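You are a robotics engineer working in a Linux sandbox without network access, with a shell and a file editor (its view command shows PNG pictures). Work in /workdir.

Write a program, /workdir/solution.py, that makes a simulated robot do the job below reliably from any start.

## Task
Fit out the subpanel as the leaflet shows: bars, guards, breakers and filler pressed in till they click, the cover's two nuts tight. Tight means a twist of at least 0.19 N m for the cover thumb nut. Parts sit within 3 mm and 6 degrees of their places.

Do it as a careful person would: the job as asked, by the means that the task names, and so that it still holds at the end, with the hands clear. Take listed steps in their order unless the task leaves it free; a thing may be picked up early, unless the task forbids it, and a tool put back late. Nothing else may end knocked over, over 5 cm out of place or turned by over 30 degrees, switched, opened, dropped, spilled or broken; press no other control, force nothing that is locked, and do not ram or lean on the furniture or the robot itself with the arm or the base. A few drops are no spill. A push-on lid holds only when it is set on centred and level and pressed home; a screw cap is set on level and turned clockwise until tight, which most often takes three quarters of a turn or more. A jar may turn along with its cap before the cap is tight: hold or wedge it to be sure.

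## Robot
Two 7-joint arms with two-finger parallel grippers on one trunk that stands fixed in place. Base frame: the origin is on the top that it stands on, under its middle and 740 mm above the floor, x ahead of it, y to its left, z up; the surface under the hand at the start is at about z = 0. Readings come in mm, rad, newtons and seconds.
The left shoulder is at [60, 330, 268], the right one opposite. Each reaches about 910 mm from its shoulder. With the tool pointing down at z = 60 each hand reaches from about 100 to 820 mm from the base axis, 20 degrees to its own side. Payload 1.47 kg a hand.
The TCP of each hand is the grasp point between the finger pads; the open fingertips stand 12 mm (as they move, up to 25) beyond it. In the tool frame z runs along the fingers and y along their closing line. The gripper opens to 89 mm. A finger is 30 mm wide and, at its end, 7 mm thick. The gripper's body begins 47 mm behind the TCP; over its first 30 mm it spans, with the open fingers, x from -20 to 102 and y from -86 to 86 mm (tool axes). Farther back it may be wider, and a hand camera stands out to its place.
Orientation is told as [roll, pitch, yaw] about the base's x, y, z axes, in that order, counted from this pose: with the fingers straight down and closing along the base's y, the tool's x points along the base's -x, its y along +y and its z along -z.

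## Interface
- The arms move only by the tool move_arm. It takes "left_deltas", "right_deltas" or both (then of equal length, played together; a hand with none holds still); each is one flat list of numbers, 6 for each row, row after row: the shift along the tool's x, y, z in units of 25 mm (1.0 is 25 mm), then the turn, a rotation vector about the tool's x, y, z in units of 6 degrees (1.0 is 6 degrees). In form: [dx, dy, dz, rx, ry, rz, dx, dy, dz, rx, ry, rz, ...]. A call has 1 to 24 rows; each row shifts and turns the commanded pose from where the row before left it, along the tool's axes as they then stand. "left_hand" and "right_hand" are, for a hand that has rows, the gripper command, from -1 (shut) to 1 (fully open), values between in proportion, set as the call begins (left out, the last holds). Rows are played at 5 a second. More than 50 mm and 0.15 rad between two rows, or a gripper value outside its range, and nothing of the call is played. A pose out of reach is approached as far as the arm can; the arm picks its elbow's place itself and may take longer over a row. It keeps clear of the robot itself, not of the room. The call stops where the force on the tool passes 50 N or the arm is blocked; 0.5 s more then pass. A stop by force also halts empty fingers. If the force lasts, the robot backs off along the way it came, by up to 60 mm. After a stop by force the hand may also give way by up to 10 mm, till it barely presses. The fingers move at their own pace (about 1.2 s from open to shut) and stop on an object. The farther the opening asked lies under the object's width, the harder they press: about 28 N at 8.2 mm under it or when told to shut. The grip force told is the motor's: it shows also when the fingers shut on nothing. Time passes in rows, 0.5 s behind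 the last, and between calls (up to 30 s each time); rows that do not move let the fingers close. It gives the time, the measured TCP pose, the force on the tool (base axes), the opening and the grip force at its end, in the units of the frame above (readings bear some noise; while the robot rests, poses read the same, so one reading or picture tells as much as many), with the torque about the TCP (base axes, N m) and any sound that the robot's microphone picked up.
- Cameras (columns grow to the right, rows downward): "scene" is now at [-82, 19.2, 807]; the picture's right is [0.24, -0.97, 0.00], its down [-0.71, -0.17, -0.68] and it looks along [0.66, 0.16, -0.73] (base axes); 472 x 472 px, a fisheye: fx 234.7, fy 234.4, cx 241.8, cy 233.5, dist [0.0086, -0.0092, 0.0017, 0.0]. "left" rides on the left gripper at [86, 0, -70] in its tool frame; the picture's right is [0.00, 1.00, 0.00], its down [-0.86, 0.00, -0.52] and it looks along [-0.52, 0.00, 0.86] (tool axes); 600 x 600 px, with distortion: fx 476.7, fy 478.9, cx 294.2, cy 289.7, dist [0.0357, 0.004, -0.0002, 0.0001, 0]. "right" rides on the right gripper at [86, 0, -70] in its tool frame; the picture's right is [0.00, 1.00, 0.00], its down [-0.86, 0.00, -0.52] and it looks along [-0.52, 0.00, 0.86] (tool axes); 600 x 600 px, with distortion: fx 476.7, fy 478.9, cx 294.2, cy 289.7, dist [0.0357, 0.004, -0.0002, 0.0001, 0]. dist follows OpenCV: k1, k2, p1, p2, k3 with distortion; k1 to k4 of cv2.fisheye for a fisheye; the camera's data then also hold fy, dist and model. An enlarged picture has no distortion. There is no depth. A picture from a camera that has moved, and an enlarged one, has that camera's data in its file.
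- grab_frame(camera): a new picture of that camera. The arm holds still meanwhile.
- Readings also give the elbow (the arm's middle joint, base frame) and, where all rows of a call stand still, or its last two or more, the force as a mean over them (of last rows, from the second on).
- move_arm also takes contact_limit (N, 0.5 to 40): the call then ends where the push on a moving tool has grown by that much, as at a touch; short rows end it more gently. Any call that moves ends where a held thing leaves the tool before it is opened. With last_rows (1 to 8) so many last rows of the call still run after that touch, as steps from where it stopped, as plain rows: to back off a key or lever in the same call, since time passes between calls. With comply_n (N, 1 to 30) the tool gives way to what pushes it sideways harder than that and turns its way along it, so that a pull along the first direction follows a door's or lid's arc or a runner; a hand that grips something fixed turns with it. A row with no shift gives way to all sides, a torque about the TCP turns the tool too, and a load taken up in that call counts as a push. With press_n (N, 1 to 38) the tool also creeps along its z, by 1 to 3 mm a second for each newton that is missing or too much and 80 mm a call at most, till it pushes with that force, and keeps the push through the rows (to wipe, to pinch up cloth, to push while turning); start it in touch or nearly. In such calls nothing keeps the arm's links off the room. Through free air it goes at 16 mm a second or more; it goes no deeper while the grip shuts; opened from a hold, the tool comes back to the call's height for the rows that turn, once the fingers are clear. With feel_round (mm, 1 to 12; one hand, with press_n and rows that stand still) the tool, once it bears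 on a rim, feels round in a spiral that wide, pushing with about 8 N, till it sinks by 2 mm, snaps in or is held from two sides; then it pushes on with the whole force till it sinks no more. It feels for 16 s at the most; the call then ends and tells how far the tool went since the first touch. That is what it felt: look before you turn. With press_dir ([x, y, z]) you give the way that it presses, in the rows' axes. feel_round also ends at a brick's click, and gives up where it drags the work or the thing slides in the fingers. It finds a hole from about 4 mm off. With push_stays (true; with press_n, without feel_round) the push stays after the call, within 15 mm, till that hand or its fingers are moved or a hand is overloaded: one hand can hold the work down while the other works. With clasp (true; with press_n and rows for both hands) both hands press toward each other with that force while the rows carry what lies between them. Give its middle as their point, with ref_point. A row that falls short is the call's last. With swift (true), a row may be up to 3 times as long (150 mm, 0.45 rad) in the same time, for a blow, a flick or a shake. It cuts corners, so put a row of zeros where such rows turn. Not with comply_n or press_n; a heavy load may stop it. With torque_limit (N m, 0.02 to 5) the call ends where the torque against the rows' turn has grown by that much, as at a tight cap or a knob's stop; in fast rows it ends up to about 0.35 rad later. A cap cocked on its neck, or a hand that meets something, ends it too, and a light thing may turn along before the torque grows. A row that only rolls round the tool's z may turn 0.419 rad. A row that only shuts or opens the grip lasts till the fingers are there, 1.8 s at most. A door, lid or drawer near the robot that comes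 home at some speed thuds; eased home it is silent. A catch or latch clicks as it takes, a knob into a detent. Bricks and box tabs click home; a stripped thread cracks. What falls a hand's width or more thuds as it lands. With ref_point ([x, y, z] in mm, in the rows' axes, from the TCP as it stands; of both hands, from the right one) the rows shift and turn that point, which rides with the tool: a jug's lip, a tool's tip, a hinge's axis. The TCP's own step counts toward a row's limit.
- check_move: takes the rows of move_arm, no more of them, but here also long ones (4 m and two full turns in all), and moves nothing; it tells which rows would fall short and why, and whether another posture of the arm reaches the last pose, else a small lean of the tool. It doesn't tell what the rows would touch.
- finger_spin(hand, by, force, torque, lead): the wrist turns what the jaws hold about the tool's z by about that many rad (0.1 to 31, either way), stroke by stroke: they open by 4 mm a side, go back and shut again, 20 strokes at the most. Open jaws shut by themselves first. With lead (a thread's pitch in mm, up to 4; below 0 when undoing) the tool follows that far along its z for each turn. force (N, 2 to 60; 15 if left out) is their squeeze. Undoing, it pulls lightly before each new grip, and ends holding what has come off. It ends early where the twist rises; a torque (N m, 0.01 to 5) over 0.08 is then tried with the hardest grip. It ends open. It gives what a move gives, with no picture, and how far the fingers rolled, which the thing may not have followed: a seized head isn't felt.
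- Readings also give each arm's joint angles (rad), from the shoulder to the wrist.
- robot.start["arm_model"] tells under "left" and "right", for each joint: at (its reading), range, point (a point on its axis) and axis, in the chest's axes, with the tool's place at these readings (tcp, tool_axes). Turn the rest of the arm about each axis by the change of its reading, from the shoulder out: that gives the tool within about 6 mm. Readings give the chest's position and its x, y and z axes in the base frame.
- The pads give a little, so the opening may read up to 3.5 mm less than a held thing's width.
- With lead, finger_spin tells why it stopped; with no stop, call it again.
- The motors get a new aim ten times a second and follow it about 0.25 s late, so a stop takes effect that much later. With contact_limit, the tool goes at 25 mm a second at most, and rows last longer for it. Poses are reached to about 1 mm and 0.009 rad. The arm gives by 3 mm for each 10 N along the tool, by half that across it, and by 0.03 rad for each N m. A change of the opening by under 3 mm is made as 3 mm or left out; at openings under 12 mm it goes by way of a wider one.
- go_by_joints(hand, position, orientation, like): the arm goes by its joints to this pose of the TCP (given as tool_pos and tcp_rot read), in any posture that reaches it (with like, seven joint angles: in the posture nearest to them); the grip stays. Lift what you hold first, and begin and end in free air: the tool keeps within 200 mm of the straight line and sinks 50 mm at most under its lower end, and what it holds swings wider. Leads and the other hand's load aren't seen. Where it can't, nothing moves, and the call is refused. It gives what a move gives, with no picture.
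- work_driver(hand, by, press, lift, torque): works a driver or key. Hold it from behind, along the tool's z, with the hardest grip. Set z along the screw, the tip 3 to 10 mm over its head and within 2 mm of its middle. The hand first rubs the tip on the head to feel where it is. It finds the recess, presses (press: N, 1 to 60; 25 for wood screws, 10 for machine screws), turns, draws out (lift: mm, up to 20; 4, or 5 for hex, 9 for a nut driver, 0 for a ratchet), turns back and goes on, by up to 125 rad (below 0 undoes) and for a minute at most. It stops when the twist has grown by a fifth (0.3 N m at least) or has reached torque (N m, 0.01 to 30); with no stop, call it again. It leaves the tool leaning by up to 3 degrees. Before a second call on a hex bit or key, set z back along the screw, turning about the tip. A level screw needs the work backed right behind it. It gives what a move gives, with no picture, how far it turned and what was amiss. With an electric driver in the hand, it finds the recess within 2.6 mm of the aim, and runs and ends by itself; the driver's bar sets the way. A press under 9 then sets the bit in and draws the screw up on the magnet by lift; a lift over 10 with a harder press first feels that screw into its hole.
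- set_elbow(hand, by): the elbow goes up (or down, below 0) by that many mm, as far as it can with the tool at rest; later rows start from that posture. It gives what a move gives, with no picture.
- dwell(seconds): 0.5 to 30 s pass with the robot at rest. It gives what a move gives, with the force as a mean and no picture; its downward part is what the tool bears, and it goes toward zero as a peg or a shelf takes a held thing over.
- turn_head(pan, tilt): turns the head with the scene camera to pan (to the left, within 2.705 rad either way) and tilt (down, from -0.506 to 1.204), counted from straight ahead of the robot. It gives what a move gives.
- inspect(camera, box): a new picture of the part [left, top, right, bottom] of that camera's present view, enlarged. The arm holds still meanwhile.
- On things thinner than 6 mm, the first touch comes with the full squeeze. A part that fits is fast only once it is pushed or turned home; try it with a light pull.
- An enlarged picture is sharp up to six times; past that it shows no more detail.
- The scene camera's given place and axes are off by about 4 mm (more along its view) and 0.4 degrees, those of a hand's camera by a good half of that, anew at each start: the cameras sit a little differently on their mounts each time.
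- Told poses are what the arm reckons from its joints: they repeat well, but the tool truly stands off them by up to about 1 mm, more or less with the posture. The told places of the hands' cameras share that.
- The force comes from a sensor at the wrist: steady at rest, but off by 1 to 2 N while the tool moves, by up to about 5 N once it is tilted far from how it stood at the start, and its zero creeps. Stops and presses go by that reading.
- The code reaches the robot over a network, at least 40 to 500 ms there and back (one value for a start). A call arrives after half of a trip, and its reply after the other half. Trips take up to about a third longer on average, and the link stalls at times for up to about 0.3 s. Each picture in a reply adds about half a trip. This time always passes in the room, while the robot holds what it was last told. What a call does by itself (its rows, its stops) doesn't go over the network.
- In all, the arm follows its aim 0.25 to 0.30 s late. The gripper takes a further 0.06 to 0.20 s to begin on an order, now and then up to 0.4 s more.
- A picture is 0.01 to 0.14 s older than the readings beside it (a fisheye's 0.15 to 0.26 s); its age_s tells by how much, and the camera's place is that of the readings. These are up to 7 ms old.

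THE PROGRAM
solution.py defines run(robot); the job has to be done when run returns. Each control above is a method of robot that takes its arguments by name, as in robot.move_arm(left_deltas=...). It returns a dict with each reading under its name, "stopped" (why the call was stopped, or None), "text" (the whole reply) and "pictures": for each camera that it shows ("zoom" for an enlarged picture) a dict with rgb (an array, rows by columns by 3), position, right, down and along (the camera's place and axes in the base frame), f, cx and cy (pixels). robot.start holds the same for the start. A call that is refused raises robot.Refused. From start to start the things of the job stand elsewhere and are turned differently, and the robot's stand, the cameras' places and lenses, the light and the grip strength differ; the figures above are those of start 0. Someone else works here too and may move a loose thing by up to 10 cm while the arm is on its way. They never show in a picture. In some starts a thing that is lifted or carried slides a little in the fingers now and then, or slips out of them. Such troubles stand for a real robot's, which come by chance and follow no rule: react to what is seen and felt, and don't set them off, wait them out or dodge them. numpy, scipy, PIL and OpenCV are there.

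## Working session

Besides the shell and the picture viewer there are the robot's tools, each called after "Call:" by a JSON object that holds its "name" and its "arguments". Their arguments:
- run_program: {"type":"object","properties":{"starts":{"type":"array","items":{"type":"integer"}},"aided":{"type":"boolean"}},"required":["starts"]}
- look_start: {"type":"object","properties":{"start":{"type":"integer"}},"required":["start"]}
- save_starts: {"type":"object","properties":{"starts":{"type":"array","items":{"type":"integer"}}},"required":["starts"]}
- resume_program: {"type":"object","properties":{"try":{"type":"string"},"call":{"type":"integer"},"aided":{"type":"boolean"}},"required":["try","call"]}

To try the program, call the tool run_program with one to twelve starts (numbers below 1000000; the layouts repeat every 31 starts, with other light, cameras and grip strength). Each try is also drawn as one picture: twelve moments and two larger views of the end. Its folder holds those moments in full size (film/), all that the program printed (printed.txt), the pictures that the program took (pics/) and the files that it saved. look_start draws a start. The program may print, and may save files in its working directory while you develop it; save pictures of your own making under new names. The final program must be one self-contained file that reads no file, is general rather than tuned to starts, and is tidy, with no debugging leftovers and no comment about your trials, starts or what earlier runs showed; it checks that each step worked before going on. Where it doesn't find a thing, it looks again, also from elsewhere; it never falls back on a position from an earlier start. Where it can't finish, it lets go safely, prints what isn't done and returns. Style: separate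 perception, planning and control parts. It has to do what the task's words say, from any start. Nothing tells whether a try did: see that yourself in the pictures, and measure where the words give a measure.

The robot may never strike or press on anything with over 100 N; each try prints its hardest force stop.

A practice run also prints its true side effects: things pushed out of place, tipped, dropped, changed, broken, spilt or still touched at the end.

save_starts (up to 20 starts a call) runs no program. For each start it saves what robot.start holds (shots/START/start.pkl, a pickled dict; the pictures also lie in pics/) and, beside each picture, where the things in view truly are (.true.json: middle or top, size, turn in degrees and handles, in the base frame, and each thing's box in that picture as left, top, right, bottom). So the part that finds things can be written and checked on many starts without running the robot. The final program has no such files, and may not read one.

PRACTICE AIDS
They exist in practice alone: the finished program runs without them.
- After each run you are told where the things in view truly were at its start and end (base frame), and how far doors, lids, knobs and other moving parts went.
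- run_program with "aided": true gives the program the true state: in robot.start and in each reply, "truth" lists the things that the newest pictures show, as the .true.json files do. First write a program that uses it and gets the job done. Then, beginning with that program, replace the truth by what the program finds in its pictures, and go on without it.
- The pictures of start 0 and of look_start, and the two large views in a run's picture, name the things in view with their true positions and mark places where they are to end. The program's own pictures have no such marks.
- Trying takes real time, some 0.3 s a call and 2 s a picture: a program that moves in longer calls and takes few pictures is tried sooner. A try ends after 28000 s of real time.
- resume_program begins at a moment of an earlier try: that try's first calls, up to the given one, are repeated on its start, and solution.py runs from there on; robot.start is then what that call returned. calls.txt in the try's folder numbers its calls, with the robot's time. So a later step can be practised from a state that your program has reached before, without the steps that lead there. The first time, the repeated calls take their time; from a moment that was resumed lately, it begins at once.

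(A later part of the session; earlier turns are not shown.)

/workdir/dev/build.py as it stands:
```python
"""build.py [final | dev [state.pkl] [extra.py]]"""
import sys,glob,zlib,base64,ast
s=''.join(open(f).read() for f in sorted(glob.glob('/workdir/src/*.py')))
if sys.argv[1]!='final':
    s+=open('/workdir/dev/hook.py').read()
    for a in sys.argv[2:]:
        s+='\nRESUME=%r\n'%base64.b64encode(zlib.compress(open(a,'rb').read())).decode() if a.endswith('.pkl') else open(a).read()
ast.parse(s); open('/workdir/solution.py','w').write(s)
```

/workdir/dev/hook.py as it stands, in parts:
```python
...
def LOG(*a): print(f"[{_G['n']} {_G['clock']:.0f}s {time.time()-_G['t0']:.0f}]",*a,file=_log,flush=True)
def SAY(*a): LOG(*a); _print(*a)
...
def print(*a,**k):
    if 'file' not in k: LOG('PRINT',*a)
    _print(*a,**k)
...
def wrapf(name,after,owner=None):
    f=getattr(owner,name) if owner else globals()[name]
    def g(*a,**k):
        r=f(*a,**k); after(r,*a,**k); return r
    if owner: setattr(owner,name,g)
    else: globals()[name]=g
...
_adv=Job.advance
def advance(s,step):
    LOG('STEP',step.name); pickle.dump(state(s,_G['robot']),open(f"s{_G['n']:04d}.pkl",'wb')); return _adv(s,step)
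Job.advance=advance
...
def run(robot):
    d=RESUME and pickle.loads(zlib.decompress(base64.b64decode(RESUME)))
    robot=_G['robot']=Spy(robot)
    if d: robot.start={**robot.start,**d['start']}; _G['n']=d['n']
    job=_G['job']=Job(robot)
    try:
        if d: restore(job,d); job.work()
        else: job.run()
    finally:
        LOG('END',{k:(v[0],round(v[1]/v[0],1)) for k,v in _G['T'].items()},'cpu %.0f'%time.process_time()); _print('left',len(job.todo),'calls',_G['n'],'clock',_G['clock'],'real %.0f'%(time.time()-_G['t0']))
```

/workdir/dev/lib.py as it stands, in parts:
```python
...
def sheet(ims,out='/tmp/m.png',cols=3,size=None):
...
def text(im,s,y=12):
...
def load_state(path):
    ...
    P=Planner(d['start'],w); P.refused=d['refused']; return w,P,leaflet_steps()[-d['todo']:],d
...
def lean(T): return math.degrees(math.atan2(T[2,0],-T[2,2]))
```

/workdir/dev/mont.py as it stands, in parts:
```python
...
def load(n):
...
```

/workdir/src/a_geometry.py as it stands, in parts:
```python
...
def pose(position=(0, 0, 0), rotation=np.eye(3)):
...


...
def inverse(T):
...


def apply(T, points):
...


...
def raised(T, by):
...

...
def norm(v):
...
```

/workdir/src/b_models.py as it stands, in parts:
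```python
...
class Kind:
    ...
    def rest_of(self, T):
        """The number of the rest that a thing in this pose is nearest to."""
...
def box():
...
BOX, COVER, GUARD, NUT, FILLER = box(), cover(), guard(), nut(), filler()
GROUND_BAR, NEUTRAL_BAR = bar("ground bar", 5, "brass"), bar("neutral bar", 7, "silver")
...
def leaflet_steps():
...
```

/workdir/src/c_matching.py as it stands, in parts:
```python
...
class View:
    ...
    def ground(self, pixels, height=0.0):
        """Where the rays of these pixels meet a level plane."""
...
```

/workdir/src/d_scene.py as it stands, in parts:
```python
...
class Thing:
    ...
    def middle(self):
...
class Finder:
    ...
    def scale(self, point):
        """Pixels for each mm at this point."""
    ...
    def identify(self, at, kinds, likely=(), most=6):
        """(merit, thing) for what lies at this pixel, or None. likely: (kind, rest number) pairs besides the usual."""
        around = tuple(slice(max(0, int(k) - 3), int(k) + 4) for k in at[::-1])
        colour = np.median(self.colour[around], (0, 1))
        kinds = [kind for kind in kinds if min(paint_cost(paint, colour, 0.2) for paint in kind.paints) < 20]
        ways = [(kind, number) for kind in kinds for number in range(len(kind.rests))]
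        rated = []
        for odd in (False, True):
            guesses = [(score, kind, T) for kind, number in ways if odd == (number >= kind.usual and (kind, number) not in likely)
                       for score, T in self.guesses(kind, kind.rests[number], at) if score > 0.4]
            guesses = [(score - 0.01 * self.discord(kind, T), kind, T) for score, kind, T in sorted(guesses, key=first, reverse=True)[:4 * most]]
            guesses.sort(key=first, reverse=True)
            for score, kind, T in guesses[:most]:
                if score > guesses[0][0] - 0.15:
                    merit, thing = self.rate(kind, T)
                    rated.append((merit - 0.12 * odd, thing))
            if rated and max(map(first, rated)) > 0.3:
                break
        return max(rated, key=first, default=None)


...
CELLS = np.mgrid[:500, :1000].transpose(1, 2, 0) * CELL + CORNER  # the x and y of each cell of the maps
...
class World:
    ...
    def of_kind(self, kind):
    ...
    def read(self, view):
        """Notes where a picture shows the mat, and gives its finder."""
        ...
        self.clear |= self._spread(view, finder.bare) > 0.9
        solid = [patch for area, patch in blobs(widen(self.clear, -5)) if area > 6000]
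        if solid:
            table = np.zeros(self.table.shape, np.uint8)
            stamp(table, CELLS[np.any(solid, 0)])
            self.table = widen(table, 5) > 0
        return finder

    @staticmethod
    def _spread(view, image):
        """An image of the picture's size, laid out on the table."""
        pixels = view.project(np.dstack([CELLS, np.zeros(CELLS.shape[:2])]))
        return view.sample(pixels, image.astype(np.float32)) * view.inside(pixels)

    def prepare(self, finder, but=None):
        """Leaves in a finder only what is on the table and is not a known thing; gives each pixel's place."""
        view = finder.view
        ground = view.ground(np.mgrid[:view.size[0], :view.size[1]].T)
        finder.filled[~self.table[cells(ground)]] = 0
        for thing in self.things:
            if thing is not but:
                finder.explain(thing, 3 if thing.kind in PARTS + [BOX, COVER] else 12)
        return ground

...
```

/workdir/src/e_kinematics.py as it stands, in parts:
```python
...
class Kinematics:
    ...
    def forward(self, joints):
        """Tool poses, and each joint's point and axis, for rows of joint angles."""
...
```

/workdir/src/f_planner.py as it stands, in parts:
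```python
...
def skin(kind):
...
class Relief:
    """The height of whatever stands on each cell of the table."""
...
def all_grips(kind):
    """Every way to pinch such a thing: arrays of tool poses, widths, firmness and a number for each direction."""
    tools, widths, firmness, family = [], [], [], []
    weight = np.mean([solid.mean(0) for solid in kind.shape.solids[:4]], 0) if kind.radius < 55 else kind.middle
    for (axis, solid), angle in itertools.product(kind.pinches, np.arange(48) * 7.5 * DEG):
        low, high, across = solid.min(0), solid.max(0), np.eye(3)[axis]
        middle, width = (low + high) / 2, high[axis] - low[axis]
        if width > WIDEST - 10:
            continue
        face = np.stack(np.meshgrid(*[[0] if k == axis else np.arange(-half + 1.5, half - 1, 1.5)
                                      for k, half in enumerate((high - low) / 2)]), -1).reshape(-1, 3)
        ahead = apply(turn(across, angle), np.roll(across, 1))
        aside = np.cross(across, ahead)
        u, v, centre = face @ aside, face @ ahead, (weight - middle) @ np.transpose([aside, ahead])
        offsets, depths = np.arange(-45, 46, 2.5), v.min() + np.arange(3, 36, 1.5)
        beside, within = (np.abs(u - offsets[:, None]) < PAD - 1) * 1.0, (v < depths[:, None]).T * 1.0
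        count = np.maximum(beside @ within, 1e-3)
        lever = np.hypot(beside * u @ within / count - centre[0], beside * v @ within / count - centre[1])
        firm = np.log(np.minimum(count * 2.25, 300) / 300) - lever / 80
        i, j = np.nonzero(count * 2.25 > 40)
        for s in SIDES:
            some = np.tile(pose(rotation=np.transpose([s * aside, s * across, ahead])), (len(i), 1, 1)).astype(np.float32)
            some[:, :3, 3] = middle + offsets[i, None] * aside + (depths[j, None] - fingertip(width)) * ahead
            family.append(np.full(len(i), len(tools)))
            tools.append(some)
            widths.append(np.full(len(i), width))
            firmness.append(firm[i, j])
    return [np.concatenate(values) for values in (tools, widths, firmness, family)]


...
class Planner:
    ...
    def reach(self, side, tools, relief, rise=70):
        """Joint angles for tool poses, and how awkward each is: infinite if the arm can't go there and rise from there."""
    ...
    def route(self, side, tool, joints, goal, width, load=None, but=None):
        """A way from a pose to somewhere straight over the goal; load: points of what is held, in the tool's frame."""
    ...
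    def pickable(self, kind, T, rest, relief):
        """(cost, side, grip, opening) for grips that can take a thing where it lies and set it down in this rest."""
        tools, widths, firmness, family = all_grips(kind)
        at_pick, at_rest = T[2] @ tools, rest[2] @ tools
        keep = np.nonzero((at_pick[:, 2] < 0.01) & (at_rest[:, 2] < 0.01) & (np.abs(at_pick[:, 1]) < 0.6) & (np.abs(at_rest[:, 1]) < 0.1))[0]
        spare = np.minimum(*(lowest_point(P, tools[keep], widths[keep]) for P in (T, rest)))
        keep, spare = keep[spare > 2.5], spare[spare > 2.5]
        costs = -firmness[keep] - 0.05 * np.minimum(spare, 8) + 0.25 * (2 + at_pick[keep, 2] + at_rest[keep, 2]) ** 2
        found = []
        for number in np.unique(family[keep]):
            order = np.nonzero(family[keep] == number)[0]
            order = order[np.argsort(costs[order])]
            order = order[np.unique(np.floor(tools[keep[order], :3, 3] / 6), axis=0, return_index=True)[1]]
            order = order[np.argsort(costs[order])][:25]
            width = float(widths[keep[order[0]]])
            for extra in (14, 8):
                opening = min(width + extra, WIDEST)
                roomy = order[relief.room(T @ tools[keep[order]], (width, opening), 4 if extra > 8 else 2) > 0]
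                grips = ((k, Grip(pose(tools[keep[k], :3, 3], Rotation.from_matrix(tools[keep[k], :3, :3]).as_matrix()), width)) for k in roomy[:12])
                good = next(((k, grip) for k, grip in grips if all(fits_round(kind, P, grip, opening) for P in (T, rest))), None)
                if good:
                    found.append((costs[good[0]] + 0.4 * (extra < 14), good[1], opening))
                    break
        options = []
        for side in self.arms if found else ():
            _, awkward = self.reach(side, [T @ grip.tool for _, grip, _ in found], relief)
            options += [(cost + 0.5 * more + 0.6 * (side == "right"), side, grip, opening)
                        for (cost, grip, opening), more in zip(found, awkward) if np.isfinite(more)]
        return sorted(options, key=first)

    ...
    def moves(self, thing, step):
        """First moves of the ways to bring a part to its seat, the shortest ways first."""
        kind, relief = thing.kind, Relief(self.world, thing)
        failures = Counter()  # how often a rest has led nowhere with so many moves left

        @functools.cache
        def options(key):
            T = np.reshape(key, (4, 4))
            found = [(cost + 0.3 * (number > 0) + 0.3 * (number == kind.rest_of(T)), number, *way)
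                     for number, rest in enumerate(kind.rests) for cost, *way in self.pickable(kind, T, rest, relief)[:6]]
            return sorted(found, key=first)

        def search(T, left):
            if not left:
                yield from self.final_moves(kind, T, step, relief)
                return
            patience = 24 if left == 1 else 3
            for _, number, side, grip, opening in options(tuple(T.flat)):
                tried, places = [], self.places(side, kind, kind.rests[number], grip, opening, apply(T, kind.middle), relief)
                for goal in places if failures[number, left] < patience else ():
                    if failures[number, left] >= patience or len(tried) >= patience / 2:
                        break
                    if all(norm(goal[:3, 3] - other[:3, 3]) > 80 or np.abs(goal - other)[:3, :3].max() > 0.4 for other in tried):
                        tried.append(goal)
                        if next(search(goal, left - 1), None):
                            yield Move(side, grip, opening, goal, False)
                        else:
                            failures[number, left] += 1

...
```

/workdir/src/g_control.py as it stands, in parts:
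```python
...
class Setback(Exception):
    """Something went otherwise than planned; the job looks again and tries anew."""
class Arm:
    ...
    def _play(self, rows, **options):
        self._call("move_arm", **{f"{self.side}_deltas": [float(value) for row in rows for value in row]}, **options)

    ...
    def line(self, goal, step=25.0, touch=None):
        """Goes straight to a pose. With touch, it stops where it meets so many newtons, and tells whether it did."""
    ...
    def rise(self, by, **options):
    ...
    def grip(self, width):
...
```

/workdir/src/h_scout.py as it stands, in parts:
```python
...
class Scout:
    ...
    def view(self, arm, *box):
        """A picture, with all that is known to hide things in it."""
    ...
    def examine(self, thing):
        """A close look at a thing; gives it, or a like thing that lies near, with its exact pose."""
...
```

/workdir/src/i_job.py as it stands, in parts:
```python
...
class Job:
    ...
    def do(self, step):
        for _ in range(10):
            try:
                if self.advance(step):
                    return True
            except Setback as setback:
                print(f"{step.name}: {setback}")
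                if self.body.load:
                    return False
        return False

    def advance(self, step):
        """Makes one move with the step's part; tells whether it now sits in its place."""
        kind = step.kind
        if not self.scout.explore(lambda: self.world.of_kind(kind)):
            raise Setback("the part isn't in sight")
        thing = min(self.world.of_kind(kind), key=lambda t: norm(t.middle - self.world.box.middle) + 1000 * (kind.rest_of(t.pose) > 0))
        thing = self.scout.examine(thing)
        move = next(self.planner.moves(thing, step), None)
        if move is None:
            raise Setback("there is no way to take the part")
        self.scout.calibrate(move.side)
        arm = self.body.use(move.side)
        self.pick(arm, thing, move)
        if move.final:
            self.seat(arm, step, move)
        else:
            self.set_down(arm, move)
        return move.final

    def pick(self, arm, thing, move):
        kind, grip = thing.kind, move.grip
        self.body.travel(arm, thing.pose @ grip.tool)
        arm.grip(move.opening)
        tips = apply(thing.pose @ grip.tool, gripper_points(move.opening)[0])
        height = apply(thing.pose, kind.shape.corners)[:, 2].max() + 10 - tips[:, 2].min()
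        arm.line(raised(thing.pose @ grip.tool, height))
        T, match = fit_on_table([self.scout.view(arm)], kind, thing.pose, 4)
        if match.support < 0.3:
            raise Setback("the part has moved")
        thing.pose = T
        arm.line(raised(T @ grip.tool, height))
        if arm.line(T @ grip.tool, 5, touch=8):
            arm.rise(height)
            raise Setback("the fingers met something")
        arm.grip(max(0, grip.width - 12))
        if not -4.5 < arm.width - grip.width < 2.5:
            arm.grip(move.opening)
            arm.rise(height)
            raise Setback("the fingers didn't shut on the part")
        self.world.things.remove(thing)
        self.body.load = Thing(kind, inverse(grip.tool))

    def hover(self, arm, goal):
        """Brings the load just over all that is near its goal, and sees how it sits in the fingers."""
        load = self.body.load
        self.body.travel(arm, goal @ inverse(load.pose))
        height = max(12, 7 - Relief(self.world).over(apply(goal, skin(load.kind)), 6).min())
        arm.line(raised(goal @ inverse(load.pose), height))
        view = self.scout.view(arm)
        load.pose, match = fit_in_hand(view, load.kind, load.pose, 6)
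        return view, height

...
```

```bash
cd /workdir; python3 - <<'E'
p='src/f_planner.py'; s=open(p).read()
s=s.replace('''                     for number, rest in enumerate(kind.rests) for cost, *way in self.pickable(kind, T, rest, relief)[:6]]''',
'''                     for number, rest in enumerate(kind.rests) for cost, *way in self.pickable(kind, T, rest, relief)[:6]]''')
s=s.replace('''        tools, widths, firmness, family = all_grips(kind)
        at_pick, at_rest = T[2] @ tools, rest[2] @ tools
''','''        ups = {tuple((T @ twin)[2].round(2)): T @ twin for twin in kind.twins[::max(1, len(kind.twins) // 4)]}
        return sorted(((cost, side, grip, opening) for P in ups.values() for cost, side, grip, opening in self._pickable(kind, P, rest, relief)), key=first)

    def _pickable(self, kind, T, rest, relief):
        tools, widths, firmness, family = all_grips(kind)
        at_pick, at_rest = T[2] @ tools, rest[2] @ tools
''') if False else s
s=s.replace('''            found = [(cost + 0.3 * (number > 0) + 0.3 * (number == kind.rest_of(T)), number, *way)
                     for number, rest in enumerate(kind.rests) for cost, *way in self.pickable(kind, T, rest, relief)[:6]]''',
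'''            found = [(cost + 0.3 * (number > 0) + 0.3 * (number == kind.rest_of(T)), number, rest, *way)
                     for number, rest in rests for cost, *way in self.pickable(kind, T, rest, relief)[:6]]''')
s=s.replace('''        failures = Counter()  # how''','''        rests = {tuple((rest @ twin)[2, :3].round()): (number, rest @ twin)
                 for number, rest in enumerate(kind.rests) for twin in kind.twins[::-(-len(kind.twins) // 4)]}.values()
        failures = Counter()  # how''')
s=s.replace('''            for _, number, side, grip, opening in options(tuple(T.flat)):
                tried, places = [], self.places(side, kind, kind.rests[number], grip, opening, apply(T, kind.middle), relief)''',
'''            for _, number, rest, side, grip, opening in options(tuple(T.flat)):
                tried, places = [], self.places(side, kind, rest, grip, opening, apply(T, kind.middle), relief)''')
s=s.replace("weight = np.mean([solid.mean(0) for solid in kind.shape.solids[:4]], 0) if kind.radius < 55 else kind.middle",
"weight = np.average([solid.mean(0) for solid in kind.shape.solids], 0, [ConvexHull(solid).volume for solid in kind.shape.solids])")
open(p,'w').write(s)
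p='src/d_scene.py'; s=open(p).read()
s=s.replace('''        around = tuple(slice(max(0, int(k) - 3), int(k) + 4) for k in at[::-1])
        colour = np.median(self.colour[around], (0, 1))
''','''        half = max(3, round(5 * self.scale(self.view.ground(at))))
        colour = np.median(self.colour[tuple(slice(max(0, int(k) - half), max(0, int(k)) + half) for k in at[::-1])], (0, 1))
''')
open(p,'w').write(s)
p='src/i_job.py'; s=open(p).read()
s=s.replace('''        for _ in range(10):
            try:
                if self.advance(step):
                    return True
            except Setback as setback:
                print(f"{step.name}: {setback}")
''','''        doubtful, setbacks = False, 0
        for _ in range(16):
            try:
                if self.advance(step, doubtful):
                    return True
                doubtful = False
            except Setback as setback:
                print(f"{step.name}: {setback}")
                doubtful, setbacks = True, setbacks + 1
                if setbacks > 2:
                    return False
''')
s=s.replace("def advance(self, step):","def advance(self, step, doubtful):")
s=s.replace("        thing = self.scout.examine(thing)\n","        if doubtful:\n            thing = self.scout.examine(thing)\n")
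s=s.replace("        arm.line(raised(thing.pose @ grip.tool, height))\n","        self.descend(arm, raised(thing.pose @ grip.tool, height))\n")
s=s.replace("        arm.line(raised(goal @ inverse(load.pose), height))\n","        self.descend(arm, raised(goal @ inverse(load.pose), height))\n")
s=s.replace("    def pick(self, arm, thing, move):",'''    @staticmethod
    def descend(arm, goal):
        """Sinks through what should be free air."""
        if arm.line(goal, 5, touch=8):
            arm.rise(30)
            raise Setback("something is in the way")

    def pick(self, arm, thing, move):''')
s=s.replace('''        if arm.line(T @ grip.tool, 5, touch=8):
            arm.rise(height)
            raise Setback("the fingers met something")
''','''        self.descend(arm, T @ grip.tool)
''')
open(p,'w').write(s)
p='dev/hook.py'; s=open(p).read()
s=s.replace("def advance(s,step):","def advance(s,step,*a):").replace("return _adv(s,step)","return _adv(s,step,*a)")
open(p,'w').write(s)
E
cat > dev/t_plan.py <<'E'
import sys; sys.path.insert(0,'/workdir/dev')
from lib import *
def simulate(w,P,steps):
    out=[]
    for step in steps:
        c=w.of_kind(step.kind)
        if not c: out.append('no '+step.name); continue
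        th=min(c,key=lambda t:norm(t.middle-w.box.middle)); t0=time.process_time(); d=[]; at=th.middle
        for _ in range(5):
            m=next(P.moves(th,step),None)
            if m is None: d.append('FAIL(%d,%d r%d)'%(*th.middle[:2],th.kind.rest_of(th.pose))); break
            if m.final: d.append('F' if m.side=='left' else 'Fr'); break
            d.append('%s%d:%.0f>%.0f/w%.0f'%('' if m.side=='left' else 'R',th.kind.rest_of(m.goal),lean(th.pose@m.grip.tool),lean(m.goal@m.grip.tool),m.grip.width)); th.pose=m.goal
        th.pose=w.box.pose@step.seat; th.loose=False; w.clear|=(norm(CELLS-at[:2])<th.kind.radius*(0.8 if th.kind is COVER else 1))&w.table
        dt=time.process_time()-t0
        if d!=['F'] or dt>3: out.append(step.kind.name[:3]+'['+' '.join(d)+']'+('%.0fs'%dt if dt>3 else ''))
    return out
if __name__=='__main__':
  for f in sys.argv[1:]:
    w,P,steps,_=load_state(f); print(f.split('/')[-2],*simulate(w,P,steps),flush=True)
E
export OMP_NUM_THREADS=1 OPENBLAS_NUM_THREADS=1; python3 dev/t_plan.py runs/016_start3/s0073.pkl
```

```text
016_start3 gro[1:0>0/w16 2:-7>83/w16 0:-45>45/w13 F]28s neu[2:-7>83/w16 2:-45>-45/w13 Fr]13s mai[0:-23>67/w72 F]4s blu[0:52>-38/w72 F]4s blu[1:45>45/w72 0:-23>67/w72 F]10s red[1:0>0/w72 0:-0>90/w42 F]7s red[0:-7>83/w42 F] gro[0:52>-38/w72 F]3s nut[Fr] nut[Fr] fil[Fr]
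```

```bash
cd /workdir; cat > dev/exp6.py <<'E'
import re
_work=Job.work
def work(job):
    LOG(os.getcwd(),os.environ.keys())
    v=os.getpid()
    import hashlib
    key=_G['robot'].start['right_tool_pos']; SAY('key',key,_G['robot'].start['pictures']['left']['f'],_G['robot'].start['pictures']['left']['rgb'].mean())
Job.work=work
E
python3 dev/build.py dev runs/016_start3/s0073.pkl dev/exp6.py; sed -i "s/LOG('END',{k:(v\[0\],round(v\[1\]\/v\[0\],1)) for k,v in _G\['T'\].items()}/LOG('END',{k:(v[0],round(v[1]\/v[0],1)) for k,v in _G.get('T',{}).items()}/" dev/hook.py; for s in 3 34 65; do cat runs/018_start$s/pics/000_left.json; echo; done
```

```text
{"position": [333.0, 272.3, 400.4], "right": [0.0002, 1.0, -0.0001], "down": [0.8564, -0.0001, 0.5162], "along": [0.5162, -0.0002, -0.8564], "f": 476.7, "cx": 294.2, "cy": 289.7, "fy": 478.9, "dist": [0.0357, 0.004, -0.0002, 0.0001, 0], "model": "radial", "age_s": 0.067}
{"position": [275.8, 290.9, 397.2], "right": [-0.001, 1.0, 0.0018], "down": [0.8556, -0.0001, 0.5176], "along": [0.5176, 0.002, -0.8556], "f": 476.7, "cx": 294.2, "cy": 289.7, "fy": 478.9, "dist": [0.0357, 0.004, -0.0002, 0.0001, 0], "model": "radial", "age_s": 0.034}
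{"position": [262.2, 306.2, 443.7], "right": [0.0013, 1.0, -0.0005], "down": [0.8555, -0.0009, 0.5179], "along": [0.5179, -0.0011, -0.8555], "f": 476.7, "cx": 294.2, "cy": 289.7, "fy": 478.9, "dist": [0.0357, 0.004, -0.0002, 0.0001, 0], "model": "radial", "age_s": 0.025}
```

```bash
cd /workdir; cat > dev/exp6.py <<'E'
_work=Job.work
def work(job):
    x=_G['robot'].start['pictures']['left']['position'][0]
    v={333:[0,1,2],276:[4,5,7],262:[10,11,12,13]}[round(x)]
    job.todo=[job.todo[k] for k in v]
    if x<300:
        job.body.arms['left'].calibrated=False; job.body.arms['left'].mount=np.eye(4)
    while job.todo:
        ok=job.do(job.todo[0]); job.todo.pop(0)
        if job.body.load: break
Job.work=work
def _seat(r,job,arm,step,move):
    arm.rise(60); v=job.scout.view(arm); cv2.imwrite(f"o{_G['n']:04d}_done.jpg",(255*(v.rgb[...,::-1]/255.)**0.65).astype('uint8'))
    c=apply(job.world.box.pose@step.seat,step.kind.middle); o=min(_G['truth'],key=lambda o:norm(np.array(o['centre'])-c)); SAY('SEATED',step.name,arm.clicked,c,o['name'],o['centre'],o['tilt'],o['yaw'])
wrapf('seat',_seat,Job)
def _spin(r,arm,*a,**k): LOG(arm.text[:600].replace('\n',' | '))
wrapf('spin',_spin,Arm)
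E
python3 dev/build.py dev runs/016_start3/s0073.pkl dev/exp6.py
```

```text
(no output)
```

Call:
{"name": "run_program", "arguments": {"starts": [3,34,65], "aided": true}}

```text
start 3: the program ran to its end; ended at 73 s after 33 calls; force stops 0; side effects: sp ground is still touched; picture: runs/019_start3/film.png
truly, at the start (base frame, mm): subpanel cover middle [287.0, -370.0, 11.0], turned -168.0 degrees; neutral bar middle [334.0, 186.0, 7.0], turned -69.0 degrees; ground bar middle [476.0, 26.0, 7.0], turned -124.0 degrees; lug guard middle [183.0, 19.0, 10.0], turned 153.0 degrees; lug guard middle [487.0, 386.0, 10.0], turned 178.0 degrees; main breaker middle [466.0, 164.0, 25.0], turned -29.0 degrees; blue-handled breaker middle [444.0, 282.0, 12.0], turned -156.0 degrees; red-handled breaker middle [308.0, 407.0, 12.0], turned 15.0 degrees; red-handled breaker middle [470.0, -89.0, 12.0], turned 97.0 degrees; blue-handled breaker middle [39.0, 200.0, 12.0], turned 161.0 degrees; ground fault breaker middle [627.0, 287.0, 12.0], turned 167.0 degrees; filler plate middle [144.0, 121.0, 9.0], turned 64.0 degrees; subpanel leaflet middle [634.0, -20.0, 133.0], turned -90.0 degrees
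truly, at the end (base frame, mm): subpanel cover middle [287.0, -370.0, 11.0], turned -168.0 degrees; neutral bar middle [334.0, 186.0, 7.0], turned -69.0 degrees; ground bar middle [144.0, -99.0, 358.0], turned -46.0 degrees; lug guard middle [183.0, 19.0, 10.0], turned 153.0 degrees; lug guard middle [487.0, 386.0, 10.0], turned 178.0 degrees; main breaker middle [466.0, 164.0, 25.0], turned -29.0 degrees; blue-handled breaker middle [444.0, 282.0, 12.0], turned -156.0 degrees; red-handled breaker middle [308.0, 407.0, 12.0], turned 15.0 degrees; blue-handled breaker middle [39.0, 200.0, 12.0], turned 161.0 degrees; ground fault breaker middle [627.0, 287.0, 12.0], turned 167.0 degrees; filler plate middle [144.0, 121.0, 9.0], turned 64.0 degrees; air fill valve middle [238.0, -650.0, 21.0], turned -90.0 degrees; valve dust cap middle [238.0, -580.0, 8.0], turned -90.0 degrees; pipe stopper middle [320.0, -660.0, 26.0], turned -90.0 degrees
ground bar: the robot refused a move: it found no way there; nothing moved
left 2 calls 106 clock 72.9 real 148

start 34: the program ran to its end; ended at 268 s after 132 calls; force stops 0; side effects: sp breaker3 is still touched; picture: runs/019_start34/film.png
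truly, at the start (base frame, mm): subpanel cover middle [287.0, -370.0, 11.0], turned -168.0 degrees; neutral bar middle [334.0, 186.0, 7.0], turned -69.0 degrees; ground bar middle [476.0, 26.0, 7.0], turned -124.0 degrees; lug guard middle [183.0, 19.0, 10.0], turned 153.0 degrees; lug guard middle [487.0, 386.0, 10.0], turned 178.0 degrees; main breaker middle [466.0, 164.0, 25.0], turned -29.0 degrees; blue-handled breaker middle [444.0, 282.0, 12.0], turned -156.0 degrees; red-handled breaker middle [308.0, 407.0, 12.0], turned 15.0 degrees; red-handled breaker middle [470.0, -89.0, 12.0], turned 98.0 degrees; blue-handled breaker middle [39.0, 201.0, 12.0], turned 161.0 degrees; ground fault breaker middle [627.0, 288.0, 12.0], turned 167.0 degrees; filler plate middle [144.0, 121.0, 9.0], turned 64.0 degrees; subpanel leaflet middle [634.0, -20.0, 133.0], turned -90.0 degrees
truly, at the end (base frame, mm): subpanel cover middle [287.0, -370.0, 11.0], turned -168.0 degrees; neutral bar middle [334.0, 186.0, 7.0], turned -69.0 degrees; ground bar middle [476.0, 26.0, 7.0], turned -124.0 degrees; lug guard middle [183.0, 19.0, 10.0], turned 153.0 degrees; lug guard middle [487.0, 386.0, 10.0], turned 178.0 degrees; main breaker middle [330.0, 36.0, 55.0], turned -90.0 degrees; blue-handled breaker middle [330.0, -2.0, 55.0], turned -90.0 degrees; red-handled breaker middle [308.0, 407.0, 12.0], turned 15.0 degrees; red-handled breaker middle [470.0, -89.0, 12.0], turned 98.0 degrees; blue-handled breaker middle [103.0, -164.0, 107.0], turned -66.0 degrees; ground fault breaker middle [627.0, 288.0, 12.0], turned 167.0 degrees; filler plate middle [144.0, 121.0, 9.0], turned 64.0 degrees; air fill valve middle [238.0, -650.0, 21.0], turned -90.0 degrees; valve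 dust cap middle [238.0, -580.0, 8.0], turned -90.0 degrees; pipe stopper middle [320.0, -660.0, 26.0], turned -90.0 degrees; water manifold middle [278.0, -890.0, 42.0], turned -90.0 degrees
SEATED main breaker True [332.01  37.26  55.5 ] main breaker [330.0, 36.0, 55.0] 0 -90.0
blue breaker in bay 3: a move fell short: 
blue breaker in bay 3: a move fell short: 
left 1 calls 205 clock 268.3 real 681

start 65: the program ran to its end; ended at 57 s after 27 calls; force stops 0; side effects: sp cover is still touched; picture: runs/019_start65/film.png
truly, at the start (base frame, mm): subpanel cover middle [287.0, -370.0, 11.0], turned -168.0 degrees; neutral bar middle [334.0, 186.0, 7.0], turned -69.0 degrees; ground bar middle [476.0, 26.0, 7.0], turned -124.0 degrees; lug guard middle [183.0, 19.0, 10.0], turned 153.0 degrees; lug guard middle [487.0, 386.0, 10.0], turned 178.0 degrees; main breaker middle [466.0, 164.0, 25.0], turned -29.0 degrees; blue-handled breaker middle [444.0, 282.0, 12.0], turned -156.0 degrees; red-handled breaker middle [308.0, 407.0, 12.0], turned 15.0 degrees; red-handled breaker middle [470.0, -89.0, 12.0], turned 97.0 degrees; blue-handled breaker middle [39.0, 200.0, 12.0], turned 161.0 degrees; ground fault breaker middle [627.0, 287.0, 12.0], turned 167.0 degrees; filler plate middle [144.0, 121.0, 9.0], turned 64.0 degrees; cover thumb nut middle [250.0, 312.0, 7.0], turned -10.0 degrees; subpanel leaflet middle [634.0, -20.0, 133.0], turned -90.0 degrees
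truly, at the end (base frame, mm): subpanel cover middle [329.0, -41.0, 130.0], turned -90.0 degrees; neutral bar middle [334.0, 186.0, 7.0], turned -69.0 degrees; ground bar middle [476.0, 26.0, 7.0], turned -124.0 degrees; lug guard middle [183.0, 19.0, 10.0], turned 153.0 degrees; lug guard middle [487.0, 386.0, 10.0], turned 178.0 degrees; main breaker middle [466.0, 164.0, 25.0], turned -29.0 degrees; blue-handled breaker middle [444.0, 282.0, 12.0], turned -156.0 degrees; red-handled breaker middle [308.0, 407.0, 12.0], turned 15.0 degrees; blue-handled breaker middle [39.0, 200.0, 12.0], turned 161.0 degrees; ground fault breaker middle [627.0, 287.0, 12.0], turned 167.0 degrees; filler plate middle [144.0, 121.0, 9.0], turned 64.0 degrees; cover thumb nut middle [250.0, 312.0, 7.0], turned -10.0 degrees; subpanel leaflet middle [634.0, -20.0, 133.0], turned -90.0 degrees; air fill valve middle [238.0, -650.0, 21.0], turned -90.0 degrees; valve dust cap middle [238.0, -580.0, 8.0], turned -90.0 degrees; pipe stopper middle [320.0, -660.0, 26.0], turned -90.0 degrees
cover: something is in the way
left 3 calls 100 clock 56.8 real 111
```

```bash
cd /workdir; for s in 3 34 65; do echo == $s; cut -c1-210 runs/019_start$s/log.txt | sed 's/stopped in row.*force on the tool changed.*/TOUCH/; s/move_arm //'; done
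```

```text
== 3
[73 0s 0] STEP ground bar
[76 18s 36] MOVE ground bar left rest 1 lean 0>0 w 16/30 to [143.84 -86.19   6.5 ]
[80 24s 46]    l {'left_hand': -0.33} p [481.9  36.9  98.6] F [-0.2  0.1 -0.1] M [-0.02 -0.02  0.  ] w 29.9  
[81 27s 50]    l {'contact_limit': 8} p [482.   37.2  47.4] F [-0.2  0.   0. ] M [ 0.   -0.01  0.  ] w 29.9  
[82 27s 53]  pregrasp ground bar [ 1.33 -0.21  0.  ] sup 0.63 seen 56
[84 30s 57]    l {'contact_limit': 8} p [483.6  37.2  27.9] F [-0.2 -0.1  0. ] M [ 0.02 -0.03  0.  ] w 29.9  
[85 32s 60]    l {'left_hand': -0.91} p [483.5  37.2  28. ] F [0.  0.1 0.1] M [-0.02  0.01  0.  ] w 16.1  
[89 42s 80]    l {'contact_limit': 8} p [147.9 -72.5  40.4] F [ 0.   0.2 -0.3] M [-0.03  0.    0.  ] w 16.1  
[90 42s 83]  in hand ground bar [ 1.36 -0.18 -2.17  0.06  0.45 -0.27] sup 0.79 seen 42 [0.37 0.11 0.54]
[92 45s 89]    l {'contact_limit': 3} p [147.8 -71.1  28.6] F [-0.2  0.1  0.4] M [-0.03 -0.03  0.  ] w 16.1  TOUCH
[93 46s 91]    l {'left_hand': -0.33} p [147.8 -71.1  28.5] F [-0.2  0.1  0. ] M [-0.02 -0.02  0.  ] w 29.9  
[94 48s 93] STEP ground bar
[94 48s 103] MOVE ground bar left rest 2 lean -7>83 w 16/30 to [ 170.19 -156.16   36.  ]
[98 61s 122]    l {'left_hand': -0.33} p [ 157.3 -106.8   82.2] F [0.1 0.3 0. ] M [-0.05  0.03  0.01] w 29.9  
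[99 63s 125]    l {'contact_limit': 8} p [ 157.1 -106.5   50.2] F [0.1 0.4 0.1] M [-0.06  0.02  0.01] w 29.9  
[100 63s 127]  pregrasp ground bar [-1.39  1.44  0.01] sup 0.61 seen 50
[102 67s 132]    l {'contact_limit': 8} p [ 155.9 -104.8   30.4] F [0.1 0.1 0.2] M [-0.03  0.03  0.01] w 29.9  
[103 68s 135]    l {'left_hand': -0.91} p [ 155.8 -104.8   30.5] F [0.  0.2 0. ] M [-0.03  0.02  0.01] w 16.1  
[106 73s 148]   REFUSED go_by_joints it found no way there; nothing moved
[106 73s 148] PRINT ground bar: the robot refused a move: it found no way there; nothing moved
[106 73s 148] END {'go_by_joints': (8, 5.6), 'check_move': (3, 0.6), 'move_arm': (18, 3.9), 'inspect': (3, 2.3)} cpu 23
== 34
[73 0s 0] STEP main breaker
[87 35s 73]  calib [ -0.7    2.25 -10.4    1.56  -0.1   -2.78   1.69  -3.75   8.97] sup 0.67 4 [0.02 0.01 0.   0.28 0.18 0.05]
[87 35s 73] MOVE main breaker left rest 0 lean -23>67 w 72/86 to [600. 412.   0.]
[90 45s 87]    l {'left_hand': 0.93} p [460.3 169.8  92.7] F [ 0.7 -0.1  0.3] M [0.01 0.09 0.02] w 86.0  
[91 46s 89]    l {'contact_limit': 8} p [460.5 170.3  78.3] F [0.3 0.2 0.6] M [-0.05  0.03  0.03] w 86.0  
[92 46s 91]  pregrasp main breaker [0.18 0.23 0.18] sup 0.57 seen 164
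[94 50s 96]    l {'contact_limit': 8} p [460.1 170.8  50.1] F [0.4 1.  0.3] M [-0.14  0.05  0.05] w 86.0  
[95 51s 99]    l {'left_hand': 0.35} p [460.1 170.9  50.4] F [0.8 0.3 0.4] M [-0.02 -0.02  0.02] w 72.0  
[101 65s 134]    l {'contact_limit': 8} p [600. 436.  42.] F [-2.2  0.  -3.8] M [-0.14 -0.12  0.31] w 72.0  
[102 65s 137]  in hand main breaker [ 2.41  0.96 -1.93  0.1  -0.05  0.28] sup 0.82 seen 160 [0.11 0.07 0.1 ]
[104 69s 146]    l {'contact_limit': 3} p [601.5 435.3  27. ] F [-1.7  0.  -1.4] M [-0.12 -0.22  0.33] w 72.0  TOUCH
[105 71s 149]    l {'left_hand': 0.93} p [601.4 435.3  27. ] F [-2.2  0.2 -1.2] M [-0.17 -0.13  0.31] w 85.5  
[106 72s 152] STEP main breaker
[106 72s 153] MOVE main breaker left final lean 0>0 w 9/23 to [332.01  37.26  19.  ]
[111 84s 174]    l {'left_hand': -0.48} p [597.6 412.2 137.9] F [0.2 0.5 0.2] M [-0.07  0.03  0.01] w 22.8  
[112 86s 178]    l {'contact_limit': 8} p [597.3 412.  108.7] F [0.  0.3 0.6] M [-0.03  0.01  0.  ] w 22.8  
[113 86s 180]  pregrasp main breaker [ 3.14 -1.92 -0.29] sup 0.68 seen 159
[115 89s 186]    l {'contact_limit': 8} p [600.3 410.2  90.3] F [-0.2  0.2  0.3] M [-0.03 -0.02  0.  ] w 22.8  
[116 90s 191]    l {'left_hand': -1.0} p [600.2 410.2  90.5] F [-0.3  0.7  0.8] M [-0.11  0.07  0.02] w 8.8  
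[122 104s 236]    l {'contact_limit': 8} p [334.6  37.2 128.7] F [ 0.2  0.1 -2.4] M [-0.02  0.03  0.01] w 8.8  
[123 104s 239]  in hand main breaker [ 0.1   0.96 -1.21  0.07  0.07  0.37] sup 0.64 seen 152 [0.16 0.09 0.22]
[123 104s 239]  box fit [-1.58 -0.53  0.56 -1.34 -1.12 -0.23] sup 0.72 seen 502
[125 108s 250]    l {'contact_limit': 4} p [333.4  37.  110. ] F [ 0.1 -1.3 -1.9] M [-0.12  0.05  0.01] w 8.8  TOUCH
[126 111s 257]    l {'press_n': 20} p [333.4  36.3 108.5] F [-8.3  4.3 17.7] M [0.15 0.2  0.12] w 9.2 {'heard': 'snap'} 
[127 114s 264]    l {'left_hand': -0.66} p [333.4  36.3 108.5] F [0.2 0.1 0.2] M [-0.02  0.04  0.02] w 14.4  
[130 117s 272] SEATED main breaker True [332.01  37.26  55.5 ] main breaker [330.0, 36.0, 55.0] 0 -90.0
[130 117s 272] STEP blue breaker in bay 3
[130 117s 275] MOVE blue breaker left rest 0 lean 52>-38 w 72/86 to [440. 284.   0.]
[134 127s 291]    l {'left_hand': 0.93} p [448.2 282.6 152.6] F [ 0.   1.3 -1.2] M [-0.12 -0.13 -0.15] w 85.5  
[135 132s 298]    l {'contact_limit': 8} p [448.  282.   54.3] F [ 0.2  1.  -1. ] M [-0.08 -0.09 -0.1 ] w 85.5  
[136 132s 300]  pregrasp blue breaker [ 0.59 -0.26 -0.53] sup 0.64 seen 138
[138 136s 306]    l {'contact_limit': 8} p [448.7 281.7  28.3] F [ 0.1  1.  -1.2] M [-0.09 -0.13 -0.12] w 85.5  
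[139 137s 309]    l {'left_hand': 0.35} p [448.5 281.7  28.4] F [-0.5  1.2  1.1] M [-0.01  0.02 -0.1 ] w 72.0  
[145 151s 346]    l {'contact_limit': 8} p [452.3 295.7  43.8] F [-1.1  0.2 -0.6] M [ 0.02 -0.17  0.1 ] w 72.0  
[146 151s 350]  in hand blue breaker [ 1.54  0.94 -0.86  0.03  0.11  0.1 ] sup 0.82 seen 117 [0.17 0.09 0.17]
[148 155s 358]    l {'contact_limit': 3} p [451.  295.3  33. ] F [-0.7  0.2  0.7] M [ 0.   -0.13  0.05] w 72.0  TOUCH
[149 156s 361]    l {'left_hand': 0.93} p [450.3 295.   32.9] F [-0.5 -0.2  0.4] M [ 0.06 -0.09  0.03] w 86.4  
[150 158s 363] STEP blue breaker in bay 3
[150 158s 364] MOVE blue breaker left final lean 0>0 w 9/23 to [331.78  -0.84  19.  ]
[154 164s 380]    l {'left_hand': -0.48} p [438.4 285.6 102.6] F [0.5 0.4 0.5] M [-0.05  0.08  0.02] w 23.2  
[155 166s 383]    l {'contact_limit': 8} p [438.2 285.9 108.7] F [0.4 0.5 0.4] M [-0.07  0.06  0.  ] w 23.2  
[156 166s 385]  pregrasp blue breaker [-0.47 -1.22 -0.59] sup 0.65 seen 131
[158 169s 392]    l {'contact_limit': 8} p [437.9 284.5  90.1] F [0.5 0.4 0.6] M [-0.05  0.07  0.01] w 23.2  
[159 170s 396]    l {'left_hand': -1.0} p [437.9 284.5  90.3] F [0.5 0.2 0.7] M [-0.03  0.08  0.02] w 8.8  
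[163 177s 423]    l {'contact_limit': 8} p [334.4  -1.  185.5] F [ 0.   0.  -0.3] M [0.   0.   0.02] w 8.8  
[164 177s 426]  in hand blue breaker [ 0.39  0.87 -1.61 -0.12  0.15  0.3 ] sup 0.71 seen 122 [0.25 0.11 0.28]
[164 177s 426]  box fit [-1.12 -0.55  0.42 -0.75  0.98 -0.16] sup 0.70 seen 756
[166 185s 454]    l {'contact_limit': 4} p [334.2  -1.3 114.5] F [ 0.   0.  -0.2] M [-0.04 -0.02  0.02] w 8.8  
[167 186s 459]    l {'contact_limit': 4} p [334.2  -1.4 109.7] F [0.1 0.3 1.2] M [-0.05  0.09  0.01] w 8.8  TOUCH
[168 189s 470]    l {'press_n': 20} p [335.7  -2.7 109.3] F [-2.9  4.  18.2] M [0.23 0.21 0.01] w 9.2  
[169 192s 482]    l {'press_n': 38} p [333.4  -2.6 107.6] F [-13.   11.7  36.6] M [0.16 0.4  0.07] w 9.2 {'heard': 'snap'} 
[170 195s 491]    l {'left_hand': -0.66} p [333.3  -2.5 107.8] F [0.3 0.1 1.1] M [-0.04  0.    0.  ] w 15.5  
[171 198s 499] PRINT blue breaker in bay 3: a move fell short: 
[171 198s 499] STEP blue breaker in bay 3
[173 205s 520]    l {'left_hand': 1.0} p [ 69.6 180.8 207.4] F [0.5 0.6 0.4] M [-0.08  0.03  0.07] w 88.8  
[175 205s 532]  identify 0.71 blue breaker rest 1 [ 40.76 200.91]
[175 205s 532]  examined blue breaker rest 1 [ 40.91 201.02  12.  ] ('blue-handled breaker', [39.0, 201.0, 12.0], 90)
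[175 205s 539] MOVE blue breaker left rest 1 lean 45>45 w 72/86 to [ 135.61 -145.75   12.  ]
[179 223s 577]    l {'left_hand': 0.93} p [ 51.1 191.4  74.4] F [0.4 1.  0.6] M [-0.14 -0.01  0.12] w 86.0  
[180 224s 581]    l {'contact_limit': 8} p [ 51.9 192.   54.8] F [0.5 1.  0.4] M [-0.13  0.02  0.12] w 86.0  
[181 224s 583]  pregrasp blue breaker [ 0.42 -0.61  0.08] sup 0.69 seen 153
[183 228s 590]    l {'contact_limit': 8} p [ 52.  190.9  29.7] F [0.3 0.9 0.8] M [-0.15 -0.04  0.1 ] w 86.0  
[184 230s 594]    l {'left_hand': 0.35} p [ 51.8 191.1  29.7] F [0.2 1.  0.9] M [-0.18 -0.06  0.1 ] w 72.0  
[189 241s 625]    l {'contact_limit': 8} p [ 116.1 -156.9   40.2] F [-1.3  0.5 -0.7] M [-0.03 -0.19  0.14] w 72.0  
[190 241s 627]  in hand blue breaker [ 0.86  1.02 -0.35 -0.53  0.14  0.24] sup 0.81 seen 141 [0.14 0.07 0.12]
[192 245s 634]    l {'contact_limit': 3} p [ 117.2 -157.6   29.8] F [-1.   0.5  0.6] M [-0.09 -0.16  0.14] w 72.0  TOUCH
[193 246s 638]    l {'left_hand': 0.93} p [ 117.2 -157.6   29.8] F [-1.2  0.5  0.6] M [-0.02 -0.18  0.13] w 86.4  
[194 248s 640] STEP blue breaker in bay 3
[194 248s 643] MOVE blue breaker left rest 0 lean -23>67 w 72/86 to [  72. -180.    0.]
[199 258s 659]    l {'left_hand': 0.93} p [ 107.8 -161.8  107.3] F [0.5 1.1 0.3] M [-0.16  0.09 -0.04] w 86.4  
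[200 261s 664]    l {'contact_limit': 8} p [ 107.3 -161.8   52.4] F [0.5 0.9 0.4] M [-0.15  0.08 -0.03] w 86.4  
[201 261s 666]  pregrasp blue breaker [1.52 1.23 0.64] sup 0.54 seen 134
[203 264s 671]    l {'contact_limit': 8} p [ 109.1 -160.4   30.4] F [0.3 1.2 0.4] M [-0.18  0.06 -0.04] w 86.4  
[204 266s 675]    l {'left_hand': 0.35} p [ 109.  -160.3   30.8] F [0.3 1.8 1.3] M [-0.24  0.02 -0.04] w 72.0  
[205 268s 681]    l {} p [ 109.3 -160.8  126. ] F [ 0.4  0.7 -0.8] M [-0.1   0.07 -0.02] w 72.0 {'left hand out of reach, approached as far as the arm can': 'row 4 (row 4: the arm would meet the other 
[205 268s 681] PRINT blue breaker in bay 3: a move fell short: 
[205 268s 681] END {'go_by_joints': (33, 6.3), 'inspect': (18, 2.4), 'check_move': (11, 0.9), 'move_arm': (70, 5.3)} cpu 45
== 65
[73 0s 0] STEP cover
[85 27s 58]  calib [-0.12  1.27 -6.32 -1.13  3.5   0.81  4.5  -3.67  0.82] sup 0.65 4 [0.02 0.01 0.   0.27 0.18 0.05]
[85 27s 59] MOVE cover left final lean 0>0 w 12/26 to [329.3  -39.64  66.  ]
[89 42s 78]    l {'left_hand': -0.42} p [ 276.4 -325.8   67.3] F [ 0.2 -0.1  0.2] M [0.03 0.03 0.01] w 26.0  
[90 43s 81]    l {'contact_limit': 8} p [ 276.3 -325.6   57.5] F [0.  0.1 0.4] M [-0.01  0.    0.01] w 26.0  
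[91 43s 82]  pregrasp cover [ 1.82  1.36 -0.06] sup 0.39 seen 109
[93 46s 86]    l {'contact_limit': 8} p [ 277.9 -324.3   32.2] F [0.2 0.1 0.3] M [-0.01  0.04  0.02] w 26.0  
[94 48s 89]    l {'left_hand': -1.0} p [ 277.8 -324.2   32.2] F [0.1 0.  0.5] M [-0.18  0.12 -0.05] w 12.0  
[99 56s 109]    l {'contact_limit': 8} p [285.  -40.1 121.9] F [ 1.4 -1.7 -2.3] M [-0.06  0.04 -0.01] w 12.0  TOUCH
[100 57s 111] PRINT cover: something is in the way
[100 57s 111] END {'go_by_joints': (12, 5.3), 'inspect': (5, 1.5), 'check_move': (2, 0.8), 'move_arm': (8, 3.0)} cpu 13
```

```bash
cd /workdir; sed -n '95,100p' runs/019_start34/calls.txt; cat > /tmp/v.py <<'E'
import sys; sys.path.insert(0,'/workdir/dev')
from lib import *
w,P,steps,d=load_state('/workdir/runs/019_start3/s0094.pkl')
th=w.of_kind(GROUND_BAR)[0]; m=next(P.moves(th,leaflet_steps()[0])); T=th.pose@m.grip.tool; G=m.goal@m.grip.tool
print(T,G); q,c=P.reach('left',T,Relief(w,th)); print(q,c); w.things.remove(th)
r=P.route('left',T,q[0],G,16,apply(inverse(m.grip.tool),skin(th.kind)))
print(r.lift[:3,3])
for W,j in r.waypoints: print(W[:3,3],W[:3,2],j,P.arms['left'].forward(j)[1][0,[3,4,5]].round())
ims=[cv2.imread(f)[...,::-1] for f in ('runs/019_start34/o0164_box.jpg','runs/019_start34/o0164_hand.jpg','runs/019_start65/o0091_pre.jpg','runs/019_start34/o0102_hand.jpg')]
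sheet(ims,cols=2,size=800)
E
python3 /tmp/v.py
```

```text
95 189.3 s move_arm
96 192.1 s move_arm
97 195.0 s move_arm
98 197.8 s move_arm
99 203.2 s go_by_joints
100 205.1 s move_arm
[[   0.26   -0.97   -0.03  157.59]
 [  -0.96   -0.26    0.13 -106.61]
 [  -0.13   -0.     -0.99   30.12]
 [   0.      0.      0.      1.  ]] [[   0.13    0.26    0.96  145.3 ]
 [   0.03   -0.97    0.26 -154.55]
 [   0.99   -0.     -0.13   59.28]
 [   0.      0.      0.      1.  ]]
[[1.35 0.35 0.   2.2  0.01 0.72 0.03]] [0.]
[ 157.59 -106.61  208.92]
[ 147.76 -107.21  392.47] [ 0.33 -0.16 -0.93] [ 0.78 -0.34  0.62  1.93 -0.11  1.27  0.66] [[ -2. 348. 558.]
 [ 57.   5. 606.]
 [ 57.   5. 606.]]
[  97.53 -119.41  422.94] [ 0.8  -0.07 -0.59] [ 0.2  -0.72  1.25  1.84 -0.23  1.33  1.28] [[-128.  317.  499.]
 [-102.  -28.  559.]
 [-102.  -28.  559.]]
[ 145.3  -154.55  239.28] [ 0.96  0.26 -0.13] [-0.37 -1.11  1.88  1.75 -0.36  1.39  1.91] [[-172.  185.  385.]
 [-106. -148.  296.]
 [-106. -148.  296.]]
```

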